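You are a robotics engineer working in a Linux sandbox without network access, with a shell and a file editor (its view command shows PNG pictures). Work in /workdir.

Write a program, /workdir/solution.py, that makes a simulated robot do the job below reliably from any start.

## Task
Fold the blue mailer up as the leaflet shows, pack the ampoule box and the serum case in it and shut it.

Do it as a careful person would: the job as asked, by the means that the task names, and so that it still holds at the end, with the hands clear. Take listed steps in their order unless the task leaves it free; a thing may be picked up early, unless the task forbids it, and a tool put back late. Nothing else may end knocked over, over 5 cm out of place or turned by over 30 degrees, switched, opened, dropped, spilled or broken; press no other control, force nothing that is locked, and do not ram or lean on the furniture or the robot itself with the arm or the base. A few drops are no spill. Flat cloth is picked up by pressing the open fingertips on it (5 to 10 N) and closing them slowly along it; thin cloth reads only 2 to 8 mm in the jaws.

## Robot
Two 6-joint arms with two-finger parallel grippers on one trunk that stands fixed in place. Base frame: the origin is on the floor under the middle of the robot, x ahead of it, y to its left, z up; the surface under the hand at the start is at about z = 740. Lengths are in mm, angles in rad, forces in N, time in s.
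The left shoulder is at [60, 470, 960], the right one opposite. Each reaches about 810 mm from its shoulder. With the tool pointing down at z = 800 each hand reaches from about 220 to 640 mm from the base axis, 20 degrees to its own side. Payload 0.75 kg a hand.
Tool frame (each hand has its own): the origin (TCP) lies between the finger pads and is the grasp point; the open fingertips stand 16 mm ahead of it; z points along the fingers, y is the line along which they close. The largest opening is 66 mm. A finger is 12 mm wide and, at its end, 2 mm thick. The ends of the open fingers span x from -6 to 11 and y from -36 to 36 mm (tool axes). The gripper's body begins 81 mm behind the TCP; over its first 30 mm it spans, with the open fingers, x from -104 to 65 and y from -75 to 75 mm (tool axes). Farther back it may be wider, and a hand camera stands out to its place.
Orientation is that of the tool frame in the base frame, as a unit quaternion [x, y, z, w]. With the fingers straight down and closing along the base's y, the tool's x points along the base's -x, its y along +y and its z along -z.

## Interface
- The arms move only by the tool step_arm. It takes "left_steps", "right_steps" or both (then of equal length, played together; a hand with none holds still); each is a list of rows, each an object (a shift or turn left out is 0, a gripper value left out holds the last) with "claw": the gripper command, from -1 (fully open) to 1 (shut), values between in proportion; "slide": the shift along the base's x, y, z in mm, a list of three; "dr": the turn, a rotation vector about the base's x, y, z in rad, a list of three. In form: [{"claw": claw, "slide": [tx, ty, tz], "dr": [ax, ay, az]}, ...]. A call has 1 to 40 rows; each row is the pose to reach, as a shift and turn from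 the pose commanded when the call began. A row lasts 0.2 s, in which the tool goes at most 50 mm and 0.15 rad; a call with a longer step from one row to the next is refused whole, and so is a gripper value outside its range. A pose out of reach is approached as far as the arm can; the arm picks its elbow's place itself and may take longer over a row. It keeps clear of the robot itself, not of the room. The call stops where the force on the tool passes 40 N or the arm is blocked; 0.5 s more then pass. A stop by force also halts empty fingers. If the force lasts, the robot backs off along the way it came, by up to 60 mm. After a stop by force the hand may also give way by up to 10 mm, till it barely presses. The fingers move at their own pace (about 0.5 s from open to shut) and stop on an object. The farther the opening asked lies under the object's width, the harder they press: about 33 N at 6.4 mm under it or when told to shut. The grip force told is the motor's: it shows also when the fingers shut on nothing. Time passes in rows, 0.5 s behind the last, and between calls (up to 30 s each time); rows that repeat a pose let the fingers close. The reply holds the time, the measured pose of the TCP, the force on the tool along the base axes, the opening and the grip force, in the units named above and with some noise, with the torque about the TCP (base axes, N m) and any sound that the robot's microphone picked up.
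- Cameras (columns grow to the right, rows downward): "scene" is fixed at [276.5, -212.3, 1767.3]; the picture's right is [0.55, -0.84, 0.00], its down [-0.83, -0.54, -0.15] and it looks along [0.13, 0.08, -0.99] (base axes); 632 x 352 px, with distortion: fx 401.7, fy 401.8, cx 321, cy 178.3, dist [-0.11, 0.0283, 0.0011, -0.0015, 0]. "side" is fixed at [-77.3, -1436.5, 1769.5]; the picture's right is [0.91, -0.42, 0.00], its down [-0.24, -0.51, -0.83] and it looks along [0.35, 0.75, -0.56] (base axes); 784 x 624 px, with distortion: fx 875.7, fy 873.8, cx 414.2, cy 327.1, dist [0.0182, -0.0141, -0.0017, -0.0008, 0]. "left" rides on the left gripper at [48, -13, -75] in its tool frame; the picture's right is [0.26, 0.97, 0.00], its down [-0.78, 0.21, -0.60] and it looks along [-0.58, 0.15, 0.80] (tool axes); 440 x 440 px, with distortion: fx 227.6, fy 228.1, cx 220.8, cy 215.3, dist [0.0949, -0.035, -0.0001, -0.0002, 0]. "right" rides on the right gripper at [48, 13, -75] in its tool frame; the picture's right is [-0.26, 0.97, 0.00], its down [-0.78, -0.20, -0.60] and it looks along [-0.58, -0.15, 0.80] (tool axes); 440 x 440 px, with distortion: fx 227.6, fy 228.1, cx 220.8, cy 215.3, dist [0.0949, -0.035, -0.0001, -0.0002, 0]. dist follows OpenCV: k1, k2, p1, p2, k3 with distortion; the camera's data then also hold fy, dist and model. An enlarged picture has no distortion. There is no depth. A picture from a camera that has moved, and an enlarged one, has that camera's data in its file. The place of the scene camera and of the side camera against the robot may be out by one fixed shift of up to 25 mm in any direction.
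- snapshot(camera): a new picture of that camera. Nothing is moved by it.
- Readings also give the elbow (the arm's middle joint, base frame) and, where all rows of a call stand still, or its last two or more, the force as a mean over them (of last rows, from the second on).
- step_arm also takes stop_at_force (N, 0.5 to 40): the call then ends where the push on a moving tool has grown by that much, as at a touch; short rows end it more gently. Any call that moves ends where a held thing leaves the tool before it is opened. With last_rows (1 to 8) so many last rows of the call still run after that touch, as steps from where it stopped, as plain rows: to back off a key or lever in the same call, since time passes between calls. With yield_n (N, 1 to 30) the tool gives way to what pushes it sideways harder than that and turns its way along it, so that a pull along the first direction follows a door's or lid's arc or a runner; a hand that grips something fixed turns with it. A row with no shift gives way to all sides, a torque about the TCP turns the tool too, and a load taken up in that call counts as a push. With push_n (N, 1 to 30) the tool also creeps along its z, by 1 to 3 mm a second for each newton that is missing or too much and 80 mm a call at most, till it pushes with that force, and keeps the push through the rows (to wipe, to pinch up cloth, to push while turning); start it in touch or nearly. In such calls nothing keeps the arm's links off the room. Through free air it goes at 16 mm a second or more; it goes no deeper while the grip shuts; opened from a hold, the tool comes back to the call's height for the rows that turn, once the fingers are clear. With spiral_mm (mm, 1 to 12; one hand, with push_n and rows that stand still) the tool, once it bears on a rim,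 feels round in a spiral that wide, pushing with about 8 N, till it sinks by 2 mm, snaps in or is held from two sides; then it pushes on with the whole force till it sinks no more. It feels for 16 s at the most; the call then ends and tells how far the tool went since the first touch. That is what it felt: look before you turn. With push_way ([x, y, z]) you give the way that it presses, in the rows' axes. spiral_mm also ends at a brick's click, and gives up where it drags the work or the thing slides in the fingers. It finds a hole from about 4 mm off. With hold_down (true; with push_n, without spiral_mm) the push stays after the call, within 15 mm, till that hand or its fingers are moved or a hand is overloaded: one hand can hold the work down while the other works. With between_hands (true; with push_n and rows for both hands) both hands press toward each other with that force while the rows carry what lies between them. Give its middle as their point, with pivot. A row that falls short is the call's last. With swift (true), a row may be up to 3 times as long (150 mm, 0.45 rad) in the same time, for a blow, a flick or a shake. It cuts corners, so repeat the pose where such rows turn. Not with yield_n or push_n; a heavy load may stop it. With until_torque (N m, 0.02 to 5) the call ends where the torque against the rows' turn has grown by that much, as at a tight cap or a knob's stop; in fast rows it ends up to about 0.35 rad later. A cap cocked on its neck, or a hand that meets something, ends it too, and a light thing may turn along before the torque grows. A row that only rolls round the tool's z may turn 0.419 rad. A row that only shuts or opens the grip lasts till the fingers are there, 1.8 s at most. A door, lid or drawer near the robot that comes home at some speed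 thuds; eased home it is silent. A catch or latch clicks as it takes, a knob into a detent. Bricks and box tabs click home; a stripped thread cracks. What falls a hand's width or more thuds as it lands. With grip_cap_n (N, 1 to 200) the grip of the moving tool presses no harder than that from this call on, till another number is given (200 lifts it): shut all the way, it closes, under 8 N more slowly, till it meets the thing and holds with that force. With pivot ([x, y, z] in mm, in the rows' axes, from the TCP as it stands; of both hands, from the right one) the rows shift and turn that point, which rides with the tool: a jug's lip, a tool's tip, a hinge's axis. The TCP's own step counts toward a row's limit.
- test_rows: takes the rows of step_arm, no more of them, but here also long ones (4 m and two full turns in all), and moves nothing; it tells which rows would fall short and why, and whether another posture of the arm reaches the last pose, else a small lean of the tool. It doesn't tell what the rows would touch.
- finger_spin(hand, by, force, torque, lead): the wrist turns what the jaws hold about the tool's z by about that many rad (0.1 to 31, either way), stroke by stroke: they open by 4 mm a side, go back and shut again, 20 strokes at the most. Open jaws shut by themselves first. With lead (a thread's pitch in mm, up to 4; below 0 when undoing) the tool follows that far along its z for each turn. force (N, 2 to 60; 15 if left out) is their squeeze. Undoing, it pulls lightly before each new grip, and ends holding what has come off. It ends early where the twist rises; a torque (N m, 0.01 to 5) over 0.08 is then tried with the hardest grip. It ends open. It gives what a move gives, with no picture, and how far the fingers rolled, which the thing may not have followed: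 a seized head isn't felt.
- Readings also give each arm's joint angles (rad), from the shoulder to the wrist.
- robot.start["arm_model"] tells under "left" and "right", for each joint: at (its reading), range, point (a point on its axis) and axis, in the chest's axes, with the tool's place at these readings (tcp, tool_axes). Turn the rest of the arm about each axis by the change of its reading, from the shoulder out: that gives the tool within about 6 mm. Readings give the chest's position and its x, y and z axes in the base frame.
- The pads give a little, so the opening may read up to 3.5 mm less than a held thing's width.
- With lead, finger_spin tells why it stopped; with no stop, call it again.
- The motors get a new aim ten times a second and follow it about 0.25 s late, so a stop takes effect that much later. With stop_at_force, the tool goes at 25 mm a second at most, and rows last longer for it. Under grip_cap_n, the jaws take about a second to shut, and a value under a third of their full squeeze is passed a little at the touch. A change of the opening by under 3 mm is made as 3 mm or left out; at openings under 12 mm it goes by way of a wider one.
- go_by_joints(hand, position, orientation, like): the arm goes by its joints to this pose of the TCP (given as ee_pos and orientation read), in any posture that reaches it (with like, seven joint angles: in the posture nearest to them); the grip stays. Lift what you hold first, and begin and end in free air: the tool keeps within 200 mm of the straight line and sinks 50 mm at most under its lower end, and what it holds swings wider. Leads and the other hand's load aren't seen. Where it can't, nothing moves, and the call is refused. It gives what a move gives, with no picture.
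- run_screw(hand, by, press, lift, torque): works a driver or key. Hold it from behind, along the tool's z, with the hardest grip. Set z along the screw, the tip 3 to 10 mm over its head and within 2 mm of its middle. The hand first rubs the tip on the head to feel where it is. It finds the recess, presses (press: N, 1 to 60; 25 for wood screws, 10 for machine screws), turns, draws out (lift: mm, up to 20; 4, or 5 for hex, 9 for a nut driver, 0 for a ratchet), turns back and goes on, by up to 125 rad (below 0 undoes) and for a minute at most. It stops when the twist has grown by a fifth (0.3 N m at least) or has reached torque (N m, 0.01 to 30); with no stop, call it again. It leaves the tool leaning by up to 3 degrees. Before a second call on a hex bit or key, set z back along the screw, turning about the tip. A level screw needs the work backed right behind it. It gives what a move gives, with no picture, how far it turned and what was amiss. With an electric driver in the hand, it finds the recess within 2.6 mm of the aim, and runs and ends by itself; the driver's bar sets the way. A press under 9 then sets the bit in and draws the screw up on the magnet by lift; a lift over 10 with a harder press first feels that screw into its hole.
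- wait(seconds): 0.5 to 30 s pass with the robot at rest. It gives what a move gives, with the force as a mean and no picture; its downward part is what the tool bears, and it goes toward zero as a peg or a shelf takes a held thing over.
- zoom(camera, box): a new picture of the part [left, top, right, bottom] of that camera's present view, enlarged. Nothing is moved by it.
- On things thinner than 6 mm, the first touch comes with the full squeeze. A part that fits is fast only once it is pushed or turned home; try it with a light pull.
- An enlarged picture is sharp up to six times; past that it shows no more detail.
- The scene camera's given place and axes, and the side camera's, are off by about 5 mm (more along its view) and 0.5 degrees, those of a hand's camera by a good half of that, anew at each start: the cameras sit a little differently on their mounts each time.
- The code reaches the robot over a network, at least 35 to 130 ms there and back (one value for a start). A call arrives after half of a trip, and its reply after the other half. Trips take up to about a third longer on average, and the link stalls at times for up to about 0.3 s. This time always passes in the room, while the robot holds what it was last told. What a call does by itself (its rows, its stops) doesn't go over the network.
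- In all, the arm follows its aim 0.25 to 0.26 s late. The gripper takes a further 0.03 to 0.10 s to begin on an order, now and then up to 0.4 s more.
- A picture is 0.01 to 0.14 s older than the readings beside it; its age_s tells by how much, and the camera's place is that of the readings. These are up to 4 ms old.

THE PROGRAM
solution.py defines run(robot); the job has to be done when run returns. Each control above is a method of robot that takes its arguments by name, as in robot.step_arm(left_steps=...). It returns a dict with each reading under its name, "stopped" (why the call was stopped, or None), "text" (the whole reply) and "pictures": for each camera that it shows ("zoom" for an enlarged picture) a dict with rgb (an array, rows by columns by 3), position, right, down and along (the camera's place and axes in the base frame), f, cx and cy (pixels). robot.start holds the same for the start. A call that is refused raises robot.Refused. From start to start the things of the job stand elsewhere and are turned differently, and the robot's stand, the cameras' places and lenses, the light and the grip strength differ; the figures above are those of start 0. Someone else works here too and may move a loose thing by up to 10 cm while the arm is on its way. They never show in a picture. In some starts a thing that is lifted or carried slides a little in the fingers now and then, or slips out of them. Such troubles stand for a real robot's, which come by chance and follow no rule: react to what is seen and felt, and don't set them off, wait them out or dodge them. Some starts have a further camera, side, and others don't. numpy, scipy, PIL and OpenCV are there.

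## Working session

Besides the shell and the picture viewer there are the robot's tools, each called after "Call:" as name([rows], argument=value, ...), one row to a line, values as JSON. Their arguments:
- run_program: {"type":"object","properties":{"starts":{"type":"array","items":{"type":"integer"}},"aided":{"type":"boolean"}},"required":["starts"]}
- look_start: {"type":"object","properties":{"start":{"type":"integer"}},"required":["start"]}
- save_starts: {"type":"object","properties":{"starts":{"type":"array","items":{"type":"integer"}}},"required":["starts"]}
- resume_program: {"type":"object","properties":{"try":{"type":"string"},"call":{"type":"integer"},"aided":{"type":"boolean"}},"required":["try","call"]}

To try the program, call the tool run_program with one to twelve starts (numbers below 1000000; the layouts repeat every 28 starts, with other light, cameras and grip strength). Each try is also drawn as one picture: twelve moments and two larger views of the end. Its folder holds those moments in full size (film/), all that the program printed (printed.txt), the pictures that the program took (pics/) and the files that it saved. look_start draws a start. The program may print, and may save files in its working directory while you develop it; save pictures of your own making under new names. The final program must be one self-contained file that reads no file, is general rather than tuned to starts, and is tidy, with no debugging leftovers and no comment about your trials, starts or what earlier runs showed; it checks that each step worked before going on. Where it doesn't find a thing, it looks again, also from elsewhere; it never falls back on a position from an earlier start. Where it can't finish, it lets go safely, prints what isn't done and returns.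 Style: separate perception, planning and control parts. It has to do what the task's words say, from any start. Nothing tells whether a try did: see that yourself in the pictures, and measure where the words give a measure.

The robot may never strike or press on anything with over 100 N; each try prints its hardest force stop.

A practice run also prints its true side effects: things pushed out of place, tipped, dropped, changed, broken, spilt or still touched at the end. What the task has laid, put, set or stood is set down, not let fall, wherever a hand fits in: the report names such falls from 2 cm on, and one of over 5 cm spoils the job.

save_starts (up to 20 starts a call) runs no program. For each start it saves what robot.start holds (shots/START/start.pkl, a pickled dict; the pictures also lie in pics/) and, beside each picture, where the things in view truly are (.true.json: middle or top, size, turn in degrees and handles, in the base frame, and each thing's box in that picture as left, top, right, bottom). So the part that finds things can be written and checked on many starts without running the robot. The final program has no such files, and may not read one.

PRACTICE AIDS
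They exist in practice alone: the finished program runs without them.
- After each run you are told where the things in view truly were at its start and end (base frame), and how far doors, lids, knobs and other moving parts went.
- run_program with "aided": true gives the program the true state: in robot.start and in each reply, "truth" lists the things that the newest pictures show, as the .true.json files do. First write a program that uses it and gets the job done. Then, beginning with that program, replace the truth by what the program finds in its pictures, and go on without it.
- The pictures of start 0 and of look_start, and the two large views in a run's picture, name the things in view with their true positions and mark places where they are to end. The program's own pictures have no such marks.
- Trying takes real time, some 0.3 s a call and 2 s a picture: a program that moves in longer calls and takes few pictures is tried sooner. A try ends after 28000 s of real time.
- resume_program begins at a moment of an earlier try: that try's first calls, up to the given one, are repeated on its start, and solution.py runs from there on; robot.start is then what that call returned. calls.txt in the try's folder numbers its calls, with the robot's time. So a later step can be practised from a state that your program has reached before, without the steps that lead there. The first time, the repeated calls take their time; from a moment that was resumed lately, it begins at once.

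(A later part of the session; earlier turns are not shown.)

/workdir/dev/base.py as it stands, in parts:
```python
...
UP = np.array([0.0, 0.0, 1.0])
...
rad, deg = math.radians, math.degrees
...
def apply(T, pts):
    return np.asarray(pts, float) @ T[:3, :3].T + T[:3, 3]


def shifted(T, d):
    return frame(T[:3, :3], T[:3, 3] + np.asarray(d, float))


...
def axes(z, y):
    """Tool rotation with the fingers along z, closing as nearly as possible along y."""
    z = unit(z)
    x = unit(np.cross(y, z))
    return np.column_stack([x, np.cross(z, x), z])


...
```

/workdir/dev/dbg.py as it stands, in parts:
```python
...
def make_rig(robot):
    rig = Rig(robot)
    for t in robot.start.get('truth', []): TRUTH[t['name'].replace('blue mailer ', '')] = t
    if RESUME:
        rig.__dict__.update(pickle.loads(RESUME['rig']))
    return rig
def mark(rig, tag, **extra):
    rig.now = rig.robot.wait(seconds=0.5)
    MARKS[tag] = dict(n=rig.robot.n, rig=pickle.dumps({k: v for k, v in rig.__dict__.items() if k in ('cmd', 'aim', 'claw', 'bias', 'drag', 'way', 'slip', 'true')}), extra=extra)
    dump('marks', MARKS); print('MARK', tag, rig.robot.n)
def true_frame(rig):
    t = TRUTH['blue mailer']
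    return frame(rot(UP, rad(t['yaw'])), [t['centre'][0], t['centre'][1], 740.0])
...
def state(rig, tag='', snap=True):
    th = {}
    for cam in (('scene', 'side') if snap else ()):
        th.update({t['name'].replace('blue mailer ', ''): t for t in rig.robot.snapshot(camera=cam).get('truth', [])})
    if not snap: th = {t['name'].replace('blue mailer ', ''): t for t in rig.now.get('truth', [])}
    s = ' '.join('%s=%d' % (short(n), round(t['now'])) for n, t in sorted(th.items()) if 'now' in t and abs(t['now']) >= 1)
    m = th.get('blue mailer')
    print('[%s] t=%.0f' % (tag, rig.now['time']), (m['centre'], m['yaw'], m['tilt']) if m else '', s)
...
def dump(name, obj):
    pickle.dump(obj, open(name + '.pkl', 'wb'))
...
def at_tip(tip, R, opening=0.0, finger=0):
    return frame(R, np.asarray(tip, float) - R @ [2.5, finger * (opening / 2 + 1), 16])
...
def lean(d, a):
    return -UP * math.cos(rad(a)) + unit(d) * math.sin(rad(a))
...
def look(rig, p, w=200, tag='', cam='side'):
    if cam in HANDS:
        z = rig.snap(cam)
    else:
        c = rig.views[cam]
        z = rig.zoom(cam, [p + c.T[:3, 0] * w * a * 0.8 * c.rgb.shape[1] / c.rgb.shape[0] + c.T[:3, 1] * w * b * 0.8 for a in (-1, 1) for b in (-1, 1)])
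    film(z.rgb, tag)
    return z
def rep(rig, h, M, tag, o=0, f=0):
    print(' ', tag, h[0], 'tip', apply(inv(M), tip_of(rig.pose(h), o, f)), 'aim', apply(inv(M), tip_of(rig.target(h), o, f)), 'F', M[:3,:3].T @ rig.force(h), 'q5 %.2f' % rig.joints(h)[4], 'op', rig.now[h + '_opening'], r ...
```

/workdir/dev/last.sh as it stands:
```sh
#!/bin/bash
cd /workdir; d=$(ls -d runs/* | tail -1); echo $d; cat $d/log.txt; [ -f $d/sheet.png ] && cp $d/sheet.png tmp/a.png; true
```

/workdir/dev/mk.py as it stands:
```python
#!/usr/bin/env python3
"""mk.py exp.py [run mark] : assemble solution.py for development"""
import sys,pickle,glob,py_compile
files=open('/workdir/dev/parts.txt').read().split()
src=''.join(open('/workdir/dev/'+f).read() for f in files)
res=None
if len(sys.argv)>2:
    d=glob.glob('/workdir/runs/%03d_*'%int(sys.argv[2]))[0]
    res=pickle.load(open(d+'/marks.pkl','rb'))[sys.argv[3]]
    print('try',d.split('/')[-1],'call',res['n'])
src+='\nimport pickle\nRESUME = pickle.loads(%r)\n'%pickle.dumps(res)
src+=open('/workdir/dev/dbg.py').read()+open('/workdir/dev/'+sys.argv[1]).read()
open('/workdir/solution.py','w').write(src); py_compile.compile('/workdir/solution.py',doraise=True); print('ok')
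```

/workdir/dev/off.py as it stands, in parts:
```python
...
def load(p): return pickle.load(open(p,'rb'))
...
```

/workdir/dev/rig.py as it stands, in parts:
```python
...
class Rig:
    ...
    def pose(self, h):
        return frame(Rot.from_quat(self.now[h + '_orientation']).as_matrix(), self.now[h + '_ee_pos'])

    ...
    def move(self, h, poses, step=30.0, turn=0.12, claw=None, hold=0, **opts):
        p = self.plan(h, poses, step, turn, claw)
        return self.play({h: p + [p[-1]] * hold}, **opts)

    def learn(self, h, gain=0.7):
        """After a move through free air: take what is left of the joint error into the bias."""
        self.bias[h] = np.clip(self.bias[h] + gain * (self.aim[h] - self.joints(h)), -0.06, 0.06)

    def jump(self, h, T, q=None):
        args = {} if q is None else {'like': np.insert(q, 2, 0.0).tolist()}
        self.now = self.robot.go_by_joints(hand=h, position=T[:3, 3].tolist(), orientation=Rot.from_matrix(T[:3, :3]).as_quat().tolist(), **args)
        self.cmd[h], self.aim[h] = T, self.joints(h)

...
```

Call:
resume_program(try="011_start9", call=30, aided=true)

```text
start 9: the program ran to its end; ended at 52 s after 36 calls; force stops 0; side effects: trial box is still touched; trial box right front ear is still touched; picture: runs/012_start9/film.png
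truly, at the start (base frame, mm): blue mailer middle [317.0, -41.0, 741.0], turned -78.0 degrees; ampoule box middle [319.0, 277.0, 749.0], turned 74.0 degrees; blue mailer inside top [321.0, -40.0, 743.0], turned -78.0 degrees; serum case middle [299.0, -442.0, 749.0], turned -84.0 degrees; blue mailer right inner wall middle [358.0, -228.0, 741.0], turned to 0.0 degrees (shut 90.0, open 0.0); blue mailer left outer wall middle [291.0, 80.0, 741.0], turned to -0.0 degrees (shut 90.0, open 0.0); blue mailer left wall top middle [284.0, 113.0, 741.0], turned to 0.0 degrees (shut 90.0, open 0.0); blue mailer right wall top middle [351.0, -196.0, 741.0], turned to 0.0 degrees (shut 90.0, open 0.0); blue mailer left front ear middle [206.0, 53.0, 741.0], turned to -0.0 degrees (shut 90.0, open 0.0); blue mailer left inner wall middle [276.0, 145.0, 741.0], turned to 0.0 degrees (shut 90.0, open 0.0); blue mailer left back ear middle [379.0, 91.0, 741.0], turned to 0.0 degrees (shut 90.0, open 0.0); blue mailer right back ear middle [428.0, -136.0, 741.0], turned to 0.0 degrees (shut 90.0, open 0.0); blue mailer front wall middle [230.0, -60.0, 741.0], turned to 0.0 degrees (shut 90.0, open 0.0); blue mailer right outer wall middle [344.0, -162.0, 741.0], turned to -0.0 degrees (shut 90.0, open 0.0); blue mailer back wall middle [405.0, -22.0, 741.0], turned to -0.0 degrees (shut 90.0, open 0.0); blue mailer right lid wing middle [514.0, -105.0, 741.0], turned to 0.0 degrees (shut 90.0, open 0.0)
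truly, at the end (base frame, mm): blue mailer middle [315.0, -40.0, 741.0], turned -79.0 degrees; ampoule box middle [319.0, 277.0, 749.0], turned 74.0 degrees; blue mailer inside top [319.0, -39.0, 743.0], turned -79.0 degrees; serum case middle [299.0, -442.0, 749.0], turned -84.0 degrees; blue mailer right front ear middle [251.0, -171.0, 746.0], turned to 9.8 degrees (shut 90.0, open 0.0); blue mailer front wall middle [227.0, -57.0, 741.0], turned to 0.0 degrees (shut 90.0, open 0.0); blue mailer right outer wall middle [339.0, -162.0, 741.0], turned to 0.0 degrees (shut 90.0, open 0.0); blue mailer left outer wall middle [291.0, 82.0, 741.0], turned to 0.0 degrees (shut 90.0, open 0.0); blue mailer right wall top middle [345.0, -195.0, 742.0], turned to -0.0 degrees (shut 90.0, open 0.0); blue mailer left front ear middle [206.0, 57.0, 741.0], turned to 0.0 degrees (shut 90.0, open 0.0); blue mailer back wall middle [403.0, -23.0, 741.0], turned to 0.0 degrees (shut 90.0, open 0.0); blue mailer right inner wall middle [352.0, -227.0, 742.0], turned to -0.0 degrees (shut 90.0, open 0.0); blue mailer left wall top middle [284.0, 115.0, 742.0], turned to -0.0 degrees (shut 90.0, open 0.0); blue mailer left back ear middle [379.0, 91.0, 742.0], turned to 0.0 degrees (shut 90.0, open 0.0); blue mailer left inner wall middle [277.0, 148.0, 742.0], turned to -0.0 degrees (shut 90.0, open 0.0); blue mailer right back ear middle [424.0, -137.0, 742.0], turned to 0.0 degrees (shut 90.0, open 0.0)
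truly, parts that move: blue mailer right inner wall turns from 90 (shut) to 0 (open) degrees: 0 at the start, 0 to 0 on the way, -0 at the end; blue mailer left outer wall turns from 90 (shut) to 0 (open) degrees: -0 at the start, -0 to -0 on the way, 0 at the end; blue mailer left wall top turns from 90 (shut) to 0 (open) degrees: 0 at the start, 0 to 0 on the way, -0 at the end; blue mailer right wall top turns from 90 (shut) to 0 (open) degrees: 0 at the start, 0 to 0 on the way, -0 at the end; blue mailer left front ear turns from 90 (shut) to 0 (open) degrees: -0 at the start, -0 to -0 on the way, 0 at the end; blue mailer left inner wall turns from 90 (shut) to 0 (open) degrees: 0 at the start, 0 to 0 on the way, -0 at the end; blue mailer left back ear turns from 90 (shut) to 0 (open) degrees: 0 at the start, 0 to 0 on the way, 0 at the end; blue mailer right back ear turns from 90 (shut) to 0 (open) degrees: 0 at the start, 0 to 0 on the way, 0 at the end
```

```bash
cd /workdir; dev/last.sh
```

```text
runs/012_start9
[] t=34 ([317.0, -41.0, 741.0], -78.0, 0) 
  up0 r tip [152.7 -85.9   1.2] aim [153.2 -84.4   0. ] F [12.2 -4.5 15.2] q5 0.48 op 66.0  
[up0] t=37 ([317.0, -41.0, 741.0], -78.0, 0) 
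  up1 r tip [152.7 -85.9   1.2] aim [153.2 -84.4   0. ] F [10.  -1.8  9.4] q5 0.48 op 66.0  
[up1] t=39 ([317.0, -41.0, 741.0], -78.0, 0) 
  up2 r tip [144.4 -90.2   2.8] aim [153.2 -84.4   0. ] F [ 5.2 -5.2  1.4] q5 0.50 op 66.0  
[up2] t=41 ([317.0, -41.0, 741.0], -78.0, 0) 
  up3 r tip [143.  -90.2   3.2] aim [153.2 -84.4   0. ] F [11.2 -6.1  2.7] q5 0.51 op 66.0  
[up3] t=43 ([316.0, -41.0, 741.0], -78.0, 0) 
  up4 r tip [142.4 -91.5   4.4] aim [153.2 -84.4   0. ] F [10.1 -3.4 -0.8] q5 0.53 op 66.0  
[up4] t=45 ([316.0, -41.0, 741.0], -78.0, 0) RFE=1
  up5 r tip [141.3 -92.4   5.8] aim [153.2 -84.4   0. ] F [11.3 -3.5 -2.2] q5 0.54 op 66.0  
[up5] t=47 ([316.0, -40.0, 741.0], -78.0, 0) RFE=3
  up6 r tip [140.4 -93.6   8.1] aim [153.2 -84.4   0. ] F [10.7 -1.1 -4.7] q5 0.56 op 66.0  
[up6] t=49 ([315.0, -40.0, 741.0], -78.0, 0) RFE=5
  up7 r tip [138.6 -95.   12.4] aim [153.2 -84.4   0. ] F [13.7 -2.1 -4.7] q5 0.60 op 66.0  
[up7] t=52 ([315.0, -40.0, 741.0], -79.0, 0) RFE=10
```

View /workdir/tmp/a.png

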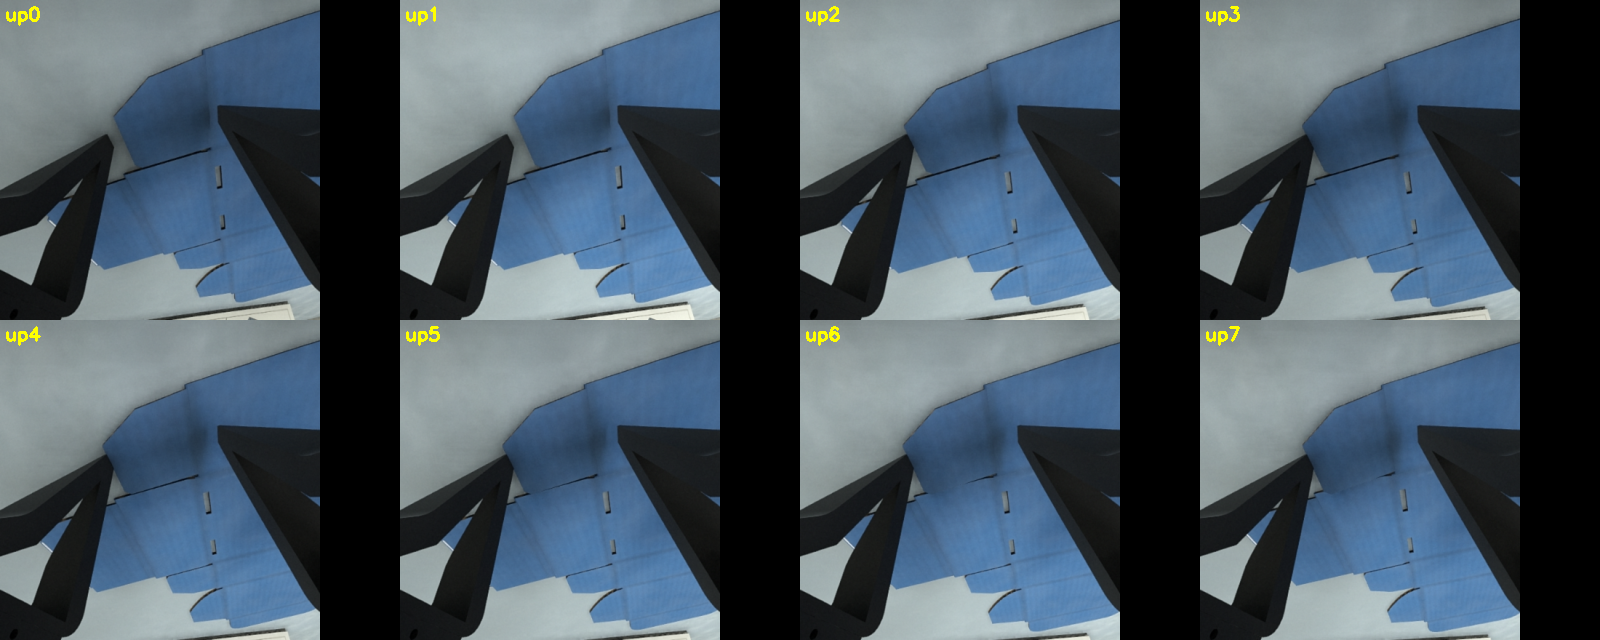

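```bash
cd /workdir; tail -1 runs/012_start9/calls.txt; cat > dev/e8.py <<'EOF'

def main(robot):
    rig = make_rig(robot)
    state(rig); M = true_frame(rig)
    X, Y = M[:3, 0], M[:3, 1]
    h = 'right'
    def r(tag, o=66, f=-1, pic=True):
        rep(rig, h, M, tag, o, f); state(rig, tag)
        if pic: look(rig, None, cam=h, tag=tag)
    for a in (15, 25, 35, 45):
        t = X * -math.sin(rad(a)) + UP * math.cos(rad(a)); n = -(X * math.cos(rad(a)) + UP * math.sin(rad(a)))
        rig.now = robot.step_arm(right_steps=[dict(slide=(t * 10 * (i + 1) / 6).tolist()) for i in range(6)], push_n=4, push_way=n.tolist())
        r('lift%d' % a)
    rig.now = robot.step_arm(right_steps=[dict(slide=(-n * 30 * (i + 1) / 6).tolist()) for i in range(6)])
    r('off')
    RR = axes(lean(-X, 25), -X)
    def arc(a, r): return at_tip(apply(M, [90 + r * math.cos(rad(a)), -88, 1.5 + r * math.sin(rad(a))]), RR)
    rig.jump(h, shifted(rig.pose(h), [0, 0, 20]))
    rig.move(h, arc(40, 100), claw=1); rig.learn(h)
    rig.move(h, [arc(5, 75), arc(6, 42)], 8); r('under', 0, 0)
    last = 10
    for top in (60, 90, 120, 150, 170):
        rig.move(h, [arc(a, 42) for a in range(last, top + 1, 10)], 5); r(str(top), 0, 0, False)
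        rig.move(h, [arc(a, 42) for a in range(top, 9, -10)], 8); r('back', 0, 0)
    rig.now = robot.wait(seconds=30); r('waited', 0, 0)
    mark(rig, 'ear')
EOF
python3 - <<'EOF'
import pickle
m=pickle.load(open('/workdir/runs/011_start9/marks.pkl','rb'))['in']; m['n']=66
pickle.dump({'end':m},open('/workdir/runs/012_start9/marks.pkl','wb'))
EOF
dev/mk.py e8.py 12 end
```

```text
66 51.8 s snapshot
try 012_start9 call 66
ok
```

Call:
resume_program(try="012_start9", call=66, aided=true)

```text
start 9: the program ran to its end; ended at 143 s after 69 calls; force stops 1, the hardest at 40 N; side effects: trial box is still touched; trial box right front ear is still touched; picture: runs/013_start9/film.png
truly, at the start (base frame, mm): blue mailer middle [317.0, -41.0, 741.0], turned -78.0 degrees; ampoule box middle [319.0, 277.0, 749.0], turned 74.0 degrees; blue mailer inside top [321.0, -40.0, 743.0], turned -78.0 degrees; serum case middle [299.0, -442.0, 749.0], turned -84.0 degrees; blue mailer right inner wall middle [358.0, -228.0, 741.0], turned to 0.0 degrees (shut 90.0, open 0.0); blue mailer left outer wall middle [291.0, 80.0, 741.0], turned to -0.0 degrees (shut 90.0, open 0.0); blue mailer left wall top middle [284.0, 113.0, 741.0], turned to 0.0 degrees (shut 90.0, open 0.0); blue mailer right wall top middle [351.0, -196.0, 741.0], turned to 0.0 degrees (shut 90.0, open 0.0); blue mailer left front ear middle [206.0, 53.0, 741.0], turned to -0.0 degrees (shut 90.0, open 0.0); blue mailer left inner wall middle [276.0, 145.0, 741.0], turned to 0.0 degrees (shut 90.0, open 0.0); blue mailer left back ear middle [379.0, 91.0, 741.0], turned to 0.0 degrees (shut 90.0, open 0.0); blue mailer right back ear middle [428.0, -136.0, 741.0],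 turned to 0.0 degrees (shut 90.0, open 0.0); blue mailer front wall middle [230.0, -60.0, 741.0], turned to 0.0 degrees (shut 90.0, open 0.0); blue mailer right outer wall middle [344.0, -162.0, 741.0], turned to -0.0 degrees (shut 90.0, open 0.0); blue mailer back wall middle [405.0, -22.0, 741.0], turned to -0.0 degrees (shut 90.0, open 0.0); blue mailer right lid wing middle [514.0, -105.0, 741.0], turned to 0.0 degrees (shut 90.0, open 0.0)
truly, at the end (base frame, mm): blue mailer middle [315.0, -35.0, 742.0], turned -80.0 degrees; ampoule box middle [319.0, 277.0, 749.0], turned 74.0 degrees; blue mailer inside top [319.0, -35.0, 743.0], turned -80.0 degrees; serum case middle [299.0, -442.0, 749.0], turned -84.0 degrees; blue mailer right front ear middle [247.0, -164.0, 742.0], turned to 0.4 degrees (shut 90.0, open 0.0); blue mailer front wall middle [227.0, -50.0, 742.0], turned to 0.1 degrees (shut 90.0, open 0.0); blue mailer right wall top middle [341.0, -191.0, 742.0], turned to -0.0 degrees (shut 90.0, open 0.0); blue mailer right outer wall middle [335.0, -158.0, 742.0], turned to 0.2 degrees (shut 90.0, open 0.0); blue mailer left outer wall middle [294.0, 87.0, 742.0], turned to 0.2 degrees (shut 90.0, open 0.0); blue mailer right inner wall middle [346.0, -224.0, 742.0], turned to -0.0 degrees (shut 90.0, open 0.0); blue mailer left front ear middle [209.0, 65.0, 742.0], turned to 0.1 degrees (shut 90.0, open 0.0); blue mailer back wall middle [403.0, -20.0, 742.0], turned to -0.0 degrees (shut 90.0, open 0.0); blue mailer left wall top middle [289.0, 120.0, 742.0], turned to -0.0 degrees (shut 90.0, open 0.0); blue mailer left back ear middle [382.0, 94.0, 742.0], turned to 0.1 degrees (shut 90.0, open 0.0); blue mailer left inner wall middle [283.0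, 153.0, 742.0], turned to -0.0 degrees (shut 90.0, open 0.0); blue mailer right back ear middle [421.0, -135.0, 742.0], turned to 0.0 degrees (shut 90.0, open 0.0)
truly, parts that move: blue mailer right inner wall turns from 90 (shut) to 0 (open) degrees: 0 at the start, 0 to 0 on the way, -0 at the end; blue mailer left outer wall turns from 90 (shut) to 0 (open) degrees: -0 at the start, -0 to 0.2 on the way, 0.2 at the end; blue mailer left wall top turns from 90 (shut) to 0 (open) degrees: 0 at the start, 0 to 0 on the way, -0 at the end; blue mailer right wall top turns from 90 (shut) to 0 (open) degrees: 0 at the start, 0 to 0 on the way, -0 at the end; blue mailer left front ear turns from 90 (shut) to 0 (open) degrees: -0 at the start, -0 to 0.1 on the way, 0.1 at the end; blue mailer left inner wall turns from 90 (shut) to 0 (open) degrees: 0 at the start, 0 to 0 on the way, -0 at the end; blue mailer left back ear turns from 90 (shut) to 0 (open) degrees: 0 at the start, 0 to 0.1 on the way, 0.1 at the end; blue mailer right back ear turns from 90 (shut) to 0 (open) degrees: 0 at the start, 0 to 0 on the way, 0 at the end
```

```bash
cd /workdir; dev/last.sh
```

```text
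runs/013_start9
[] t=52 ([315.0, -40.0, 741.0], -79.0, 0) RFE=10
  lift15 r tip [137.8 -91.2  23.3] aim [156. -80.   0.] F [13.3 -3.3 -2.3] q5 0.63 op 66.0  
[lift15] t=54 ([315.0, -40.0, 741.0], -79.0, 0) RFE=22
  lift25 r tip [118.3 -89.   34. ] aim [156. -80.   0.] F [ 1.9 -1.7 -5. ] q5 0.65 op 66.0  
[lift25] t=56 ([314.0, -40.0, 741.0], -79.0, 0) RFE=5
  lift35 r tip [102.5 -86.5  42.6] aim [156. -80.   0.] F [ 5.  -3.7 -1.4] q5 0.67 op 66.0  
[lift35] t=58 ([314.0, -40.0, 741.0], -79.0, 0) RFE=5
  lift45 r tip [ 87.  -85.4  47.7] aim [156. -80.   0.] F [ 7.7 -5.4  0.9] q5 0.68 op 66.0  
[lift45] t=60 ([314.0, -40.0, 741.0], -79.0, 0) RFE=5
  off r tip [105.3 -85.5  59.4] aim [156. -80.   0.] F [-5.5  5.8 -4.7] q5 0.72 op 66.0  
[off] t=62 ([314.0, -40.0, 741.0], -79.0, 0) RFE=5
  under r tip [144.6 -88.    1.5] aim [131.8 -88.    5.9] F [ 25.1 -11.   13.8] q5 0.40 op 0.0  
[under] t=68 ([315.0, -39.0, 741.0], -79.0, 0) 
  60 r tip [132.3 -86.7  28.2] aim [132.4 -86.7  27.9] F [-1.4  0.9  2.2] q5 0.45 op 0.0 stopped in row 10 (left hand): the force on the tool passed its limit at 40 N (the readings are from after the stop); the commanded pose is now the measured one stops so far: 1, the hardest at 40 N | stopped in row 10 (left hand): the force on the tool passed its limit at 40 N (the readings are from after the stop); the commanded pose is now the measured one
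[60] t=71 ([316.0, -34.0, 741.0], -81.0, 0) RFE=8
  back r tip [131.7 -87.6   8.1] aim [131.4 -88.    8.8] F [-1.1  2.4  2.7] q5 0.41 op 0.0  stops so far: 1, the hardest at 40 N
[back] t=73 ([316.0, -34.0, 741.0], -81.0, 0) RFE=4
  90 r tip [ 92.  -88.3  41.8] aim [ 90.  -88.   43.5] F [ 5.1 -5.2  2.9] q5 0.45 op 0.0  stops so far: 1, the hardest at 40 N
[90] t=77 ([315.0, -34.0, 742.0], -81.0, 0) RFE=6
  back r tip [133.3 -87.6   8.1] aim [131.4 -88.    8.8] F [-1.   2.7  2.8] q5 0.41 op 0.0  stops so far: 1, the hardest at 40 N
[back] t=80 ([315.0, -34.0, 742.0], -81.0, 0) RFE=4
  120 r tip [ 71.2 -86.8  35.8] aim [ 69.  -88.   37.9] F [ 5.2 -5.8  3.4] q5 0.43 op 0.0  stops so far: 1, the hardest at 40 N
[120] t=85 ([315.0, -34.0, 742.0], -81.0, 0) RFE=6
  back r tip [132.4 -87.4   7.9] aim [131.4 -88.    8.8] F [-1.6  2.9  3.4] q5 0.41 op 0.0  stops so far: 1, the hardest at 40 N
[back] t=88 ([315.0, -34.0, 742.0], -81.0, 0) RFE=3
  150 r tip [ 55.8 -87.5  21. ] aim [ 53.6 -88.   22.5] F [ 3.7 -4.3  3.5] q5 0.40 op 0.0  stops so far: 1, the hardest at 40 N
[150] t=95 ([315.0, -35.0, 742.0], -81.0, 0) RFE=6
  back r tip [133.2 -88.    8. ] aim [131.4 -88.    8.8] F [-1.9  1.5  2.2] q5 0.41 op 0.0  stops so far: 1, the hardest at 40 N
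[back] t=99 ([315.0, -35.0, 742.0], -81.0, 0) RFE=4
  170 r tip [ 50.5 -87.7   6.6] aim [ 48.6 -88.    8.8] F [ 5.6 -2.9  4.3] q5 0.38 op 0.0  stops so far: 1, the hardest at 40 N
[170] t=106 ([315.0, -35.0, 742.0], -80.0, 0) RFE=6
  back r tip [132.4 -87.8   8.2] aim [131.4 -88.    8.8] F [-2.2  3.   2.8] q5 0.41 op 0.0  stops so far: 1, the hardest at 40 N
[back] t=111 ([315.0, -35.0, 742.0], -80.0, 0) RFE=4
  waited r tip [136.  -90.6   5.1] aim [131.4 -88.    8.8] F [-0.4  0.2  2.5] q5 0.41 op 0.0  stops so far: 1, the hardest at 40 N
[waited] t=142 ([315.0, -35.0, 742.0], -80.0, 0) 
MARK ear 135
```

View /workdir/tmp/a.png

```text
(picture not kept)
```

```bash
cd /workdir
cat > dev/e8.py <<'EOF'

def main(robot):
    rig = make_rig(robot)
    state(rig); M = true_frame(rig)
    X, Y = M[:3, 0], M[:3, 1]
    h = 'right'
    def r(tag, o=66, f=-1, pic=True):
        rep(rig, h, M, tag, o, f); state(rig, tag)
        if pic: look(rig, None, cam=h, tag=tag)
    for a in (15, 20, 25, 30):
        t = X * -math.sin(rad(a)) + UP * math.cos(rad(a)); n = -(X * math.cos(rad(a)) + UP * math.sin(rad(a)))
        if a == 30: break
        rig.now = robot.step_arm(right_steps=[dict(slide=(t * 5.5 * (i + 1) / 4).tolist()) for i in range(4)], push_n=5, push_way=n.tolist())
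        r('lift%d' % a, pic=False)
    rig.now = robot.step_arm(right_steps=[dict(slide=(-n * 30 * (i + 1) / 6).tolist()) for i in range(6)])
    r('off')
    RR = axes(lean(-X, 25), -X)
    def arc(a, r): return at_tip(apply(M, [90 + r * math.cos(rad(a)), -88, 1.5 + r * math.sin(rad(a))]), RR, 66, -1)
    rig.jump(h, shifted(rig.pose(h), [0, 0, 20]))
    rig.move(h, arc(20, 80)); rig.learn(h)
    rig.move(h, arc(3, 70), 8); rig.learn(h); rig.move(h, arc(0.7, 66), 3); r('low')
    rig.move(h, arc(0.7, 50), 3); r('under')
    rig.move(h, arc(10, 45), 3); r('under')
    rig.move(h, arc(25, 42), 3); r('under')
    mark(rig, 'under')
    RR = axes(lean(-X, 25), -X)
    last = 25
    for top in (45, 65, 85, 105, 125, 145):
        if top == 85:
            rig.move(h, arc(10, 65), 8); rig.move(h, at_tip(apply(M, [165, -88, 15]), RR), claw=1)
            def arc(a, r): return at_tip(apply(M, [90 + r * math.cos(rad(a)), -88, 1.5 + r * math.sin(rad(a))]), RR)
            rig.move(h, arc(15, 42), 8)
        rig.move(h, [arc(a, 42) for a in range(last, top + 1, 10)], 5); r(str(top), 0, 0, False)
        rig.move(h, [arc(a, 42) for a in range(top, 4, -10)], 8); r('back', 0, 0)
        last = 5
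    rig.now = robot.wait(seconds=30); r('waited', 0, 0)
    mark(rig, 'ear')
EOF
dev/mk.py e8.py 12 end
```

```text
try 012_start9 call 66
ok
```

Call:
resume_program(try="012_start9", call=66, aided=true)

```text
start 9: the program ran to its end; ended at 149 s after 86 calls; force stops 0; side effects: trial box is still touched; picture: runs/014_start9/film.png
truly, at the start (base frame, mm): blue mailer middle [317.0, -41.0, 741.0], turned -78.0 degrees; ampoule box middle [319.0, 277.0, 749.0], turned 74.0 degrees; blue mailer inside top [321.0, -40.0, 743.0], turned -78.0 degrees; serum case middle [299.0, -442.0, 749.0], turned -84.0 degrees; blue mailer right inner wall middle [358.0, -228.0, 741.0], turned to 0.0 degrees (shut 90.0, open 0.0); blue mailer left outer wall middle [291.0, 80.0, 741.0], turned to -0.0 degrees (shut 90.0, open 0.0); blue mailer left wall top middle [284.0, 113.0, 741.0], turned to 0.0 degrees (shut 90.0, open 0.0); blue mailer right wall top middle [351.0, -196.0, 741.0], turned to 0.0 degrees (shut 90.0, open 0.0); blue mailer left front ear middle [206.0, 53.0, 741.0], turned to -0.0 degrees (shut 90.0, open 0.0); blue mailer left inner wall middle [276.0, 145.0, 741.0], turned to 0.0 degrees (shut 90.0, open 0.0); blue mailer left back ear middle [379.0, 91.0, 741.0], turned to 0.0 degrees (shut 90.0, open 0.0); blue mailer right back ear middle [428.0, -136.0, 741.0], turned to 0.0 degrees (shut 90.0, open 0.0); blue mailer front wall middle [230.0, -60.0, 741.0], turned to 0.0 degrees (shut 90.0, open 0.0); blue mailer right outer wall middle [344.0, -162.0, 741.0], turned to -0.0 degrees (shut 90.0, open 0.0); blue mailer back wall middle [405.0, -22.0, 741.0], turned to -0.0 degrees (shut 90.0, open 0.0); blue mailer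 right lid wing middle [514.0, -105.0, 741.0], turned to 0.0 degrees (shut 90.0, open 0.0)
truly, at the end (base frame, mm): blue mailer middle [314.0, -39.0, 741.0], turned -80.0 degrees; ampoule box middle [319.0, 277.0, 749.0], turned 74.0 degrees; blue mailer inside top [318.0, -38.0, 743.0], turned -80.0 degrees; serum case middle [299.0, -442.0, 749.0], turned -84.0 degrees; blue mailer right front ear middle [245.0, -149.0, 767.0], turned to 76.0 degrees (shut 90.0, open 0.0); blue mailer front wall middle [227.0, -54.0, 741.0], turned to 0.0 degrees (shut 90.0, open 0.0); blue mailer right wall top middle [343.0, -194.0, 742.0], turned to -0.0 degrees (shut 90.0, open 0.0); blue mailer right outer wall middle [337.0, -161.0, 742.0], turned to 0.0 degrees (shut 90.0, open 0.0); blue mailer left outer wall middle [292.0, 83.0, 742.0], turned to 0.0 degrees (shut 90.0, open 0.0); blue mailer right inner wall middle [348.0, -227.0, 742.0], turned to -0.0 degrees (shut 90.0, open 0.0); blue mailer left front ear middle [207.0, 60.0, 742.0], turned to 0.0 degrees (shut 90.0, open 0.0); blue mailer back wall middle [403.0, -23.0, 741.0], turned to 0.0 degrees (shut 90.0, open 0.0); blue mailer left wall top middle [286.0, 117.0, 742.0], turned to -0.0 degrees (shut 90.0, open 0.0); blue mailer left back ear middle [381.0, 91.0, 741.0], turned to 0.0 degrees (shut 90.0, open 0.0); blue mailer left inner wall middle [280.0, 150.0, 742.0], turned to -0.0 degrees (shut 90.0, open 0.0); blue mailer right back ear middle [422.0, -137.0, 742.0], turned to -0.0 degrees (shut 90.0, open 0.0)
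truly, parts that move: blue mailer right inner wall turns from 90 (shut) to 0 (open) degrees: 0 at the start, 0 to 0 on the way, -0 at the end; blue mailer left outer wall turns from 90 (shut) to 0 (open) degrees: -0 at the start, -0 to -0 on the way, 0 at the end; blue mailer left wall top turns from 90 (shut) to 0 (open) degrees: 0 at the start, 0 to 0 on the way, -0 at the end; blue mailer right wall top turns from 90 (shut) to 0 (open) degrees: 0 at the start, 0 to 0 on the way, -0 at the end; blue mailer left front ear turns from 90 (shut) to 0 (open) degrees: -0 at the start, -0 to -0 on the way, 0 at the end; blue mailer left inner wall turns from 90 (shut) to 0 (open) degrees: 0 at the start, 0 to 0 on the way, -0 at the end; blue mailer left back ear turns from 90 (shut) to 0 (open) degrees: 0 at the start, 0 to 0 on the way, 0 at the end; blue mailer right back ear turns from 90 (shut) to 0 (open) degrees: 0 at the start, 0 to 0 on the way, -0 at the end
```

```bash
cd /workdir; dev/last.sh | cut -c1-170
```

```text
runs/014_start9
[] t=52 ([315.0, -40.0, 741.0], -79.0, 0) RFE=10
  lift15 r tip [139.9 -91.2  17.6] aim [156. -80.   0.] F [14.3 -2.  -4.9] q5 0.62 op 66.0  
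[lift15] t=53 ([314.0, -40.0, 741.0], -79.0, 0) RFE=16
  lift20 r tip [130.9 -90.5  25.4] aim [156. -80.   0.] F [ 0.7  0.2 -4.9] q5 0.63 op 66.0  
[lift20] t=55 ([314.0, -40.0, 741.0], -79.0, 0) RFE=3
  lift25 r tip [114.4 -87.6  32.2] aim [156. -80.   0.] F [ 3.1 -2.2 -3.2] q5 0.64 op 66.0  
[lift25] t=56 ([314.0, -40.0, 741.0], -79.0, 0) RFE=3
  off r tip [135.9 -85.5  46.1] aim [156. -80.   0.] F [-5.4  5.8 -4.4] q5 0.66 op 66.0  
[off] t=58 ([314.0, -40.0, 741.0], -79.0, 0) RFE=3
  low r tip [155.9 -87.9   2.4] aim [156.  -88.    2.3] F [ 3.9 -4.7  3.6] q5 0.41 op 66.0  
[low] t=63 ([314.0, -40.0, 741.0], -79.0, 0) RFE=3
  under r tip [144.  -88.2   1.6] aim [140.  -88.    2.1] F [15.1 -9.5 12.1] q5 0.41 op 66.0  
[under] t=65 ([314.0, -40.0, 741.0], -79.0, 0) RFE=3
  under r tip [143.2 -88.4   5.6] aim [134.3 -88.    9.3] F [13.2 -2.1 -4.6] q5 0.41 op 66.0  
[under] t=67 ([314.0, -40.0, 741.0], -79.0, 0) RFE=7
  under r tip [139.9 -89.4  13.3] aim [128.1 -88.   19.2] F [18.6 -3.5 -2.3] q5 0.43 op 66.0  
[under] t=68 ([314.0, -39.0, 741.0], -79.0, 0) RFE=15
MARK under 102
  45 r tip [ 89.  -88.   44.7] aim [ 88.9 -88.   45.6] F [ 0.7 -0.9 -7.3] q5 0.46 op 66.0  
[45] t=71 ([314.0, -39.0, 741.0], -79.0, 0) RFE=48
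  back r tip [100.5 -87.6  19.8] aim [101.  -88.   19.5] F [-1.6  1.9  3.2] q5 0.41 op 66.0  
[back] t=73 ([314.0, -39.0, 741.0], -79.0, 0) RFE=21
  65 r tip [ 77.1 -87.6  53.8] aim [ 76.9 -88.   53.9] F [ 1.4 -0.6 -6.4] q5 0.47 op 66.0  
[65] t=76 ([314.0, -39.0, 741.0], -79.0, 0) RFE=64
  back r tip [101.1 -88.2  19.6] aim [101.  -88.   19.5] F [-1.5  2.3  3.2] q5 0.41 op 66.0  
[back] t=78 ([314.0, -39.0, 741.0], -79.0, 0) RFE=30
  85 r tip [ 93.3 -88.4  43.5] aim [ 93.7 -88.   43.3] F [ 6.4 -5.4  3.1] q5 0.45 op 0.0  
[85] t=87 ([314.0, -38.0, 741.0], -80.0, 0) RFE=84
  back r tip [138.3 -88.7   3.8] aim [131.8 -88.    5.2] F [10.7 -0.3  8. ] q5 0.40 op 0.0  
[back] t=89 ([314.0, -38.0, 741.0], -80.0, 0) RFE=23
  105 r tip [ 79.8 -87.8  41.6] aim [ 79.1 -88.   42.1] F [ 6.4 -5.   3.8] q5 0.45 op 0.0  
[105] t=94 ([314.0, -38.0, 741.0], -80.0, 0) RFE=103
  back r tip [131.6 -88.6   4. ] aim [131.8 -88.    5.2] F [-1.2  2.2  3. ] q5 0.41 op 0.0  
[back] t=97 ([314.0, -38.0, 741.0], -80.0, 0) RFE=52
  125 r tip [ 65.5 -88.2  35.9] aim [ 65.9 -88.   35.9] F [ 5.5 -4.5  3.4] q5 0.43 op 0.0  
[125] t=103 ([314.0, -38.0, 741.0], -80.0, 0) RFE=126
  back r tip [131.  -87.9   6.3] aim [131.8 -88.    5.2] F [-2.7  1.1  2.5] q5 0.41 op 0.0  
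[back] t=106 ([314.0, -38.0, 741.0], -80.0, 0) RFE=64
  145 r tip [ 55.9 -87.2  24.7] aim [ 55.6 -88.   25.6] F [ 6.2 -4.7  4.3] q5 0.41 op 0.0  
[145] t=113 ([314.0, -38.0, 741.0], -80.0, 0) RFE=148
  back r tip [131.4 -87.9   5.7] aim [131.8 -88.    5.2] F [-1.5  1.5  2.7] q5 0.41 op 0.0  
[back] t=117 ([314.0, -38.0, 741.0], -80.0, 0) RFE=76
  waited r tip [135.9 -90.6   1.6] aim [131.8 -88.    5.2] F [-0.2  0.2  2.3] q5 0.40 op 0.0  
[waited] t=148 ([314.0, -39.0, 741.0], -80.0, 0) RFE=76
MARK ear 152
```

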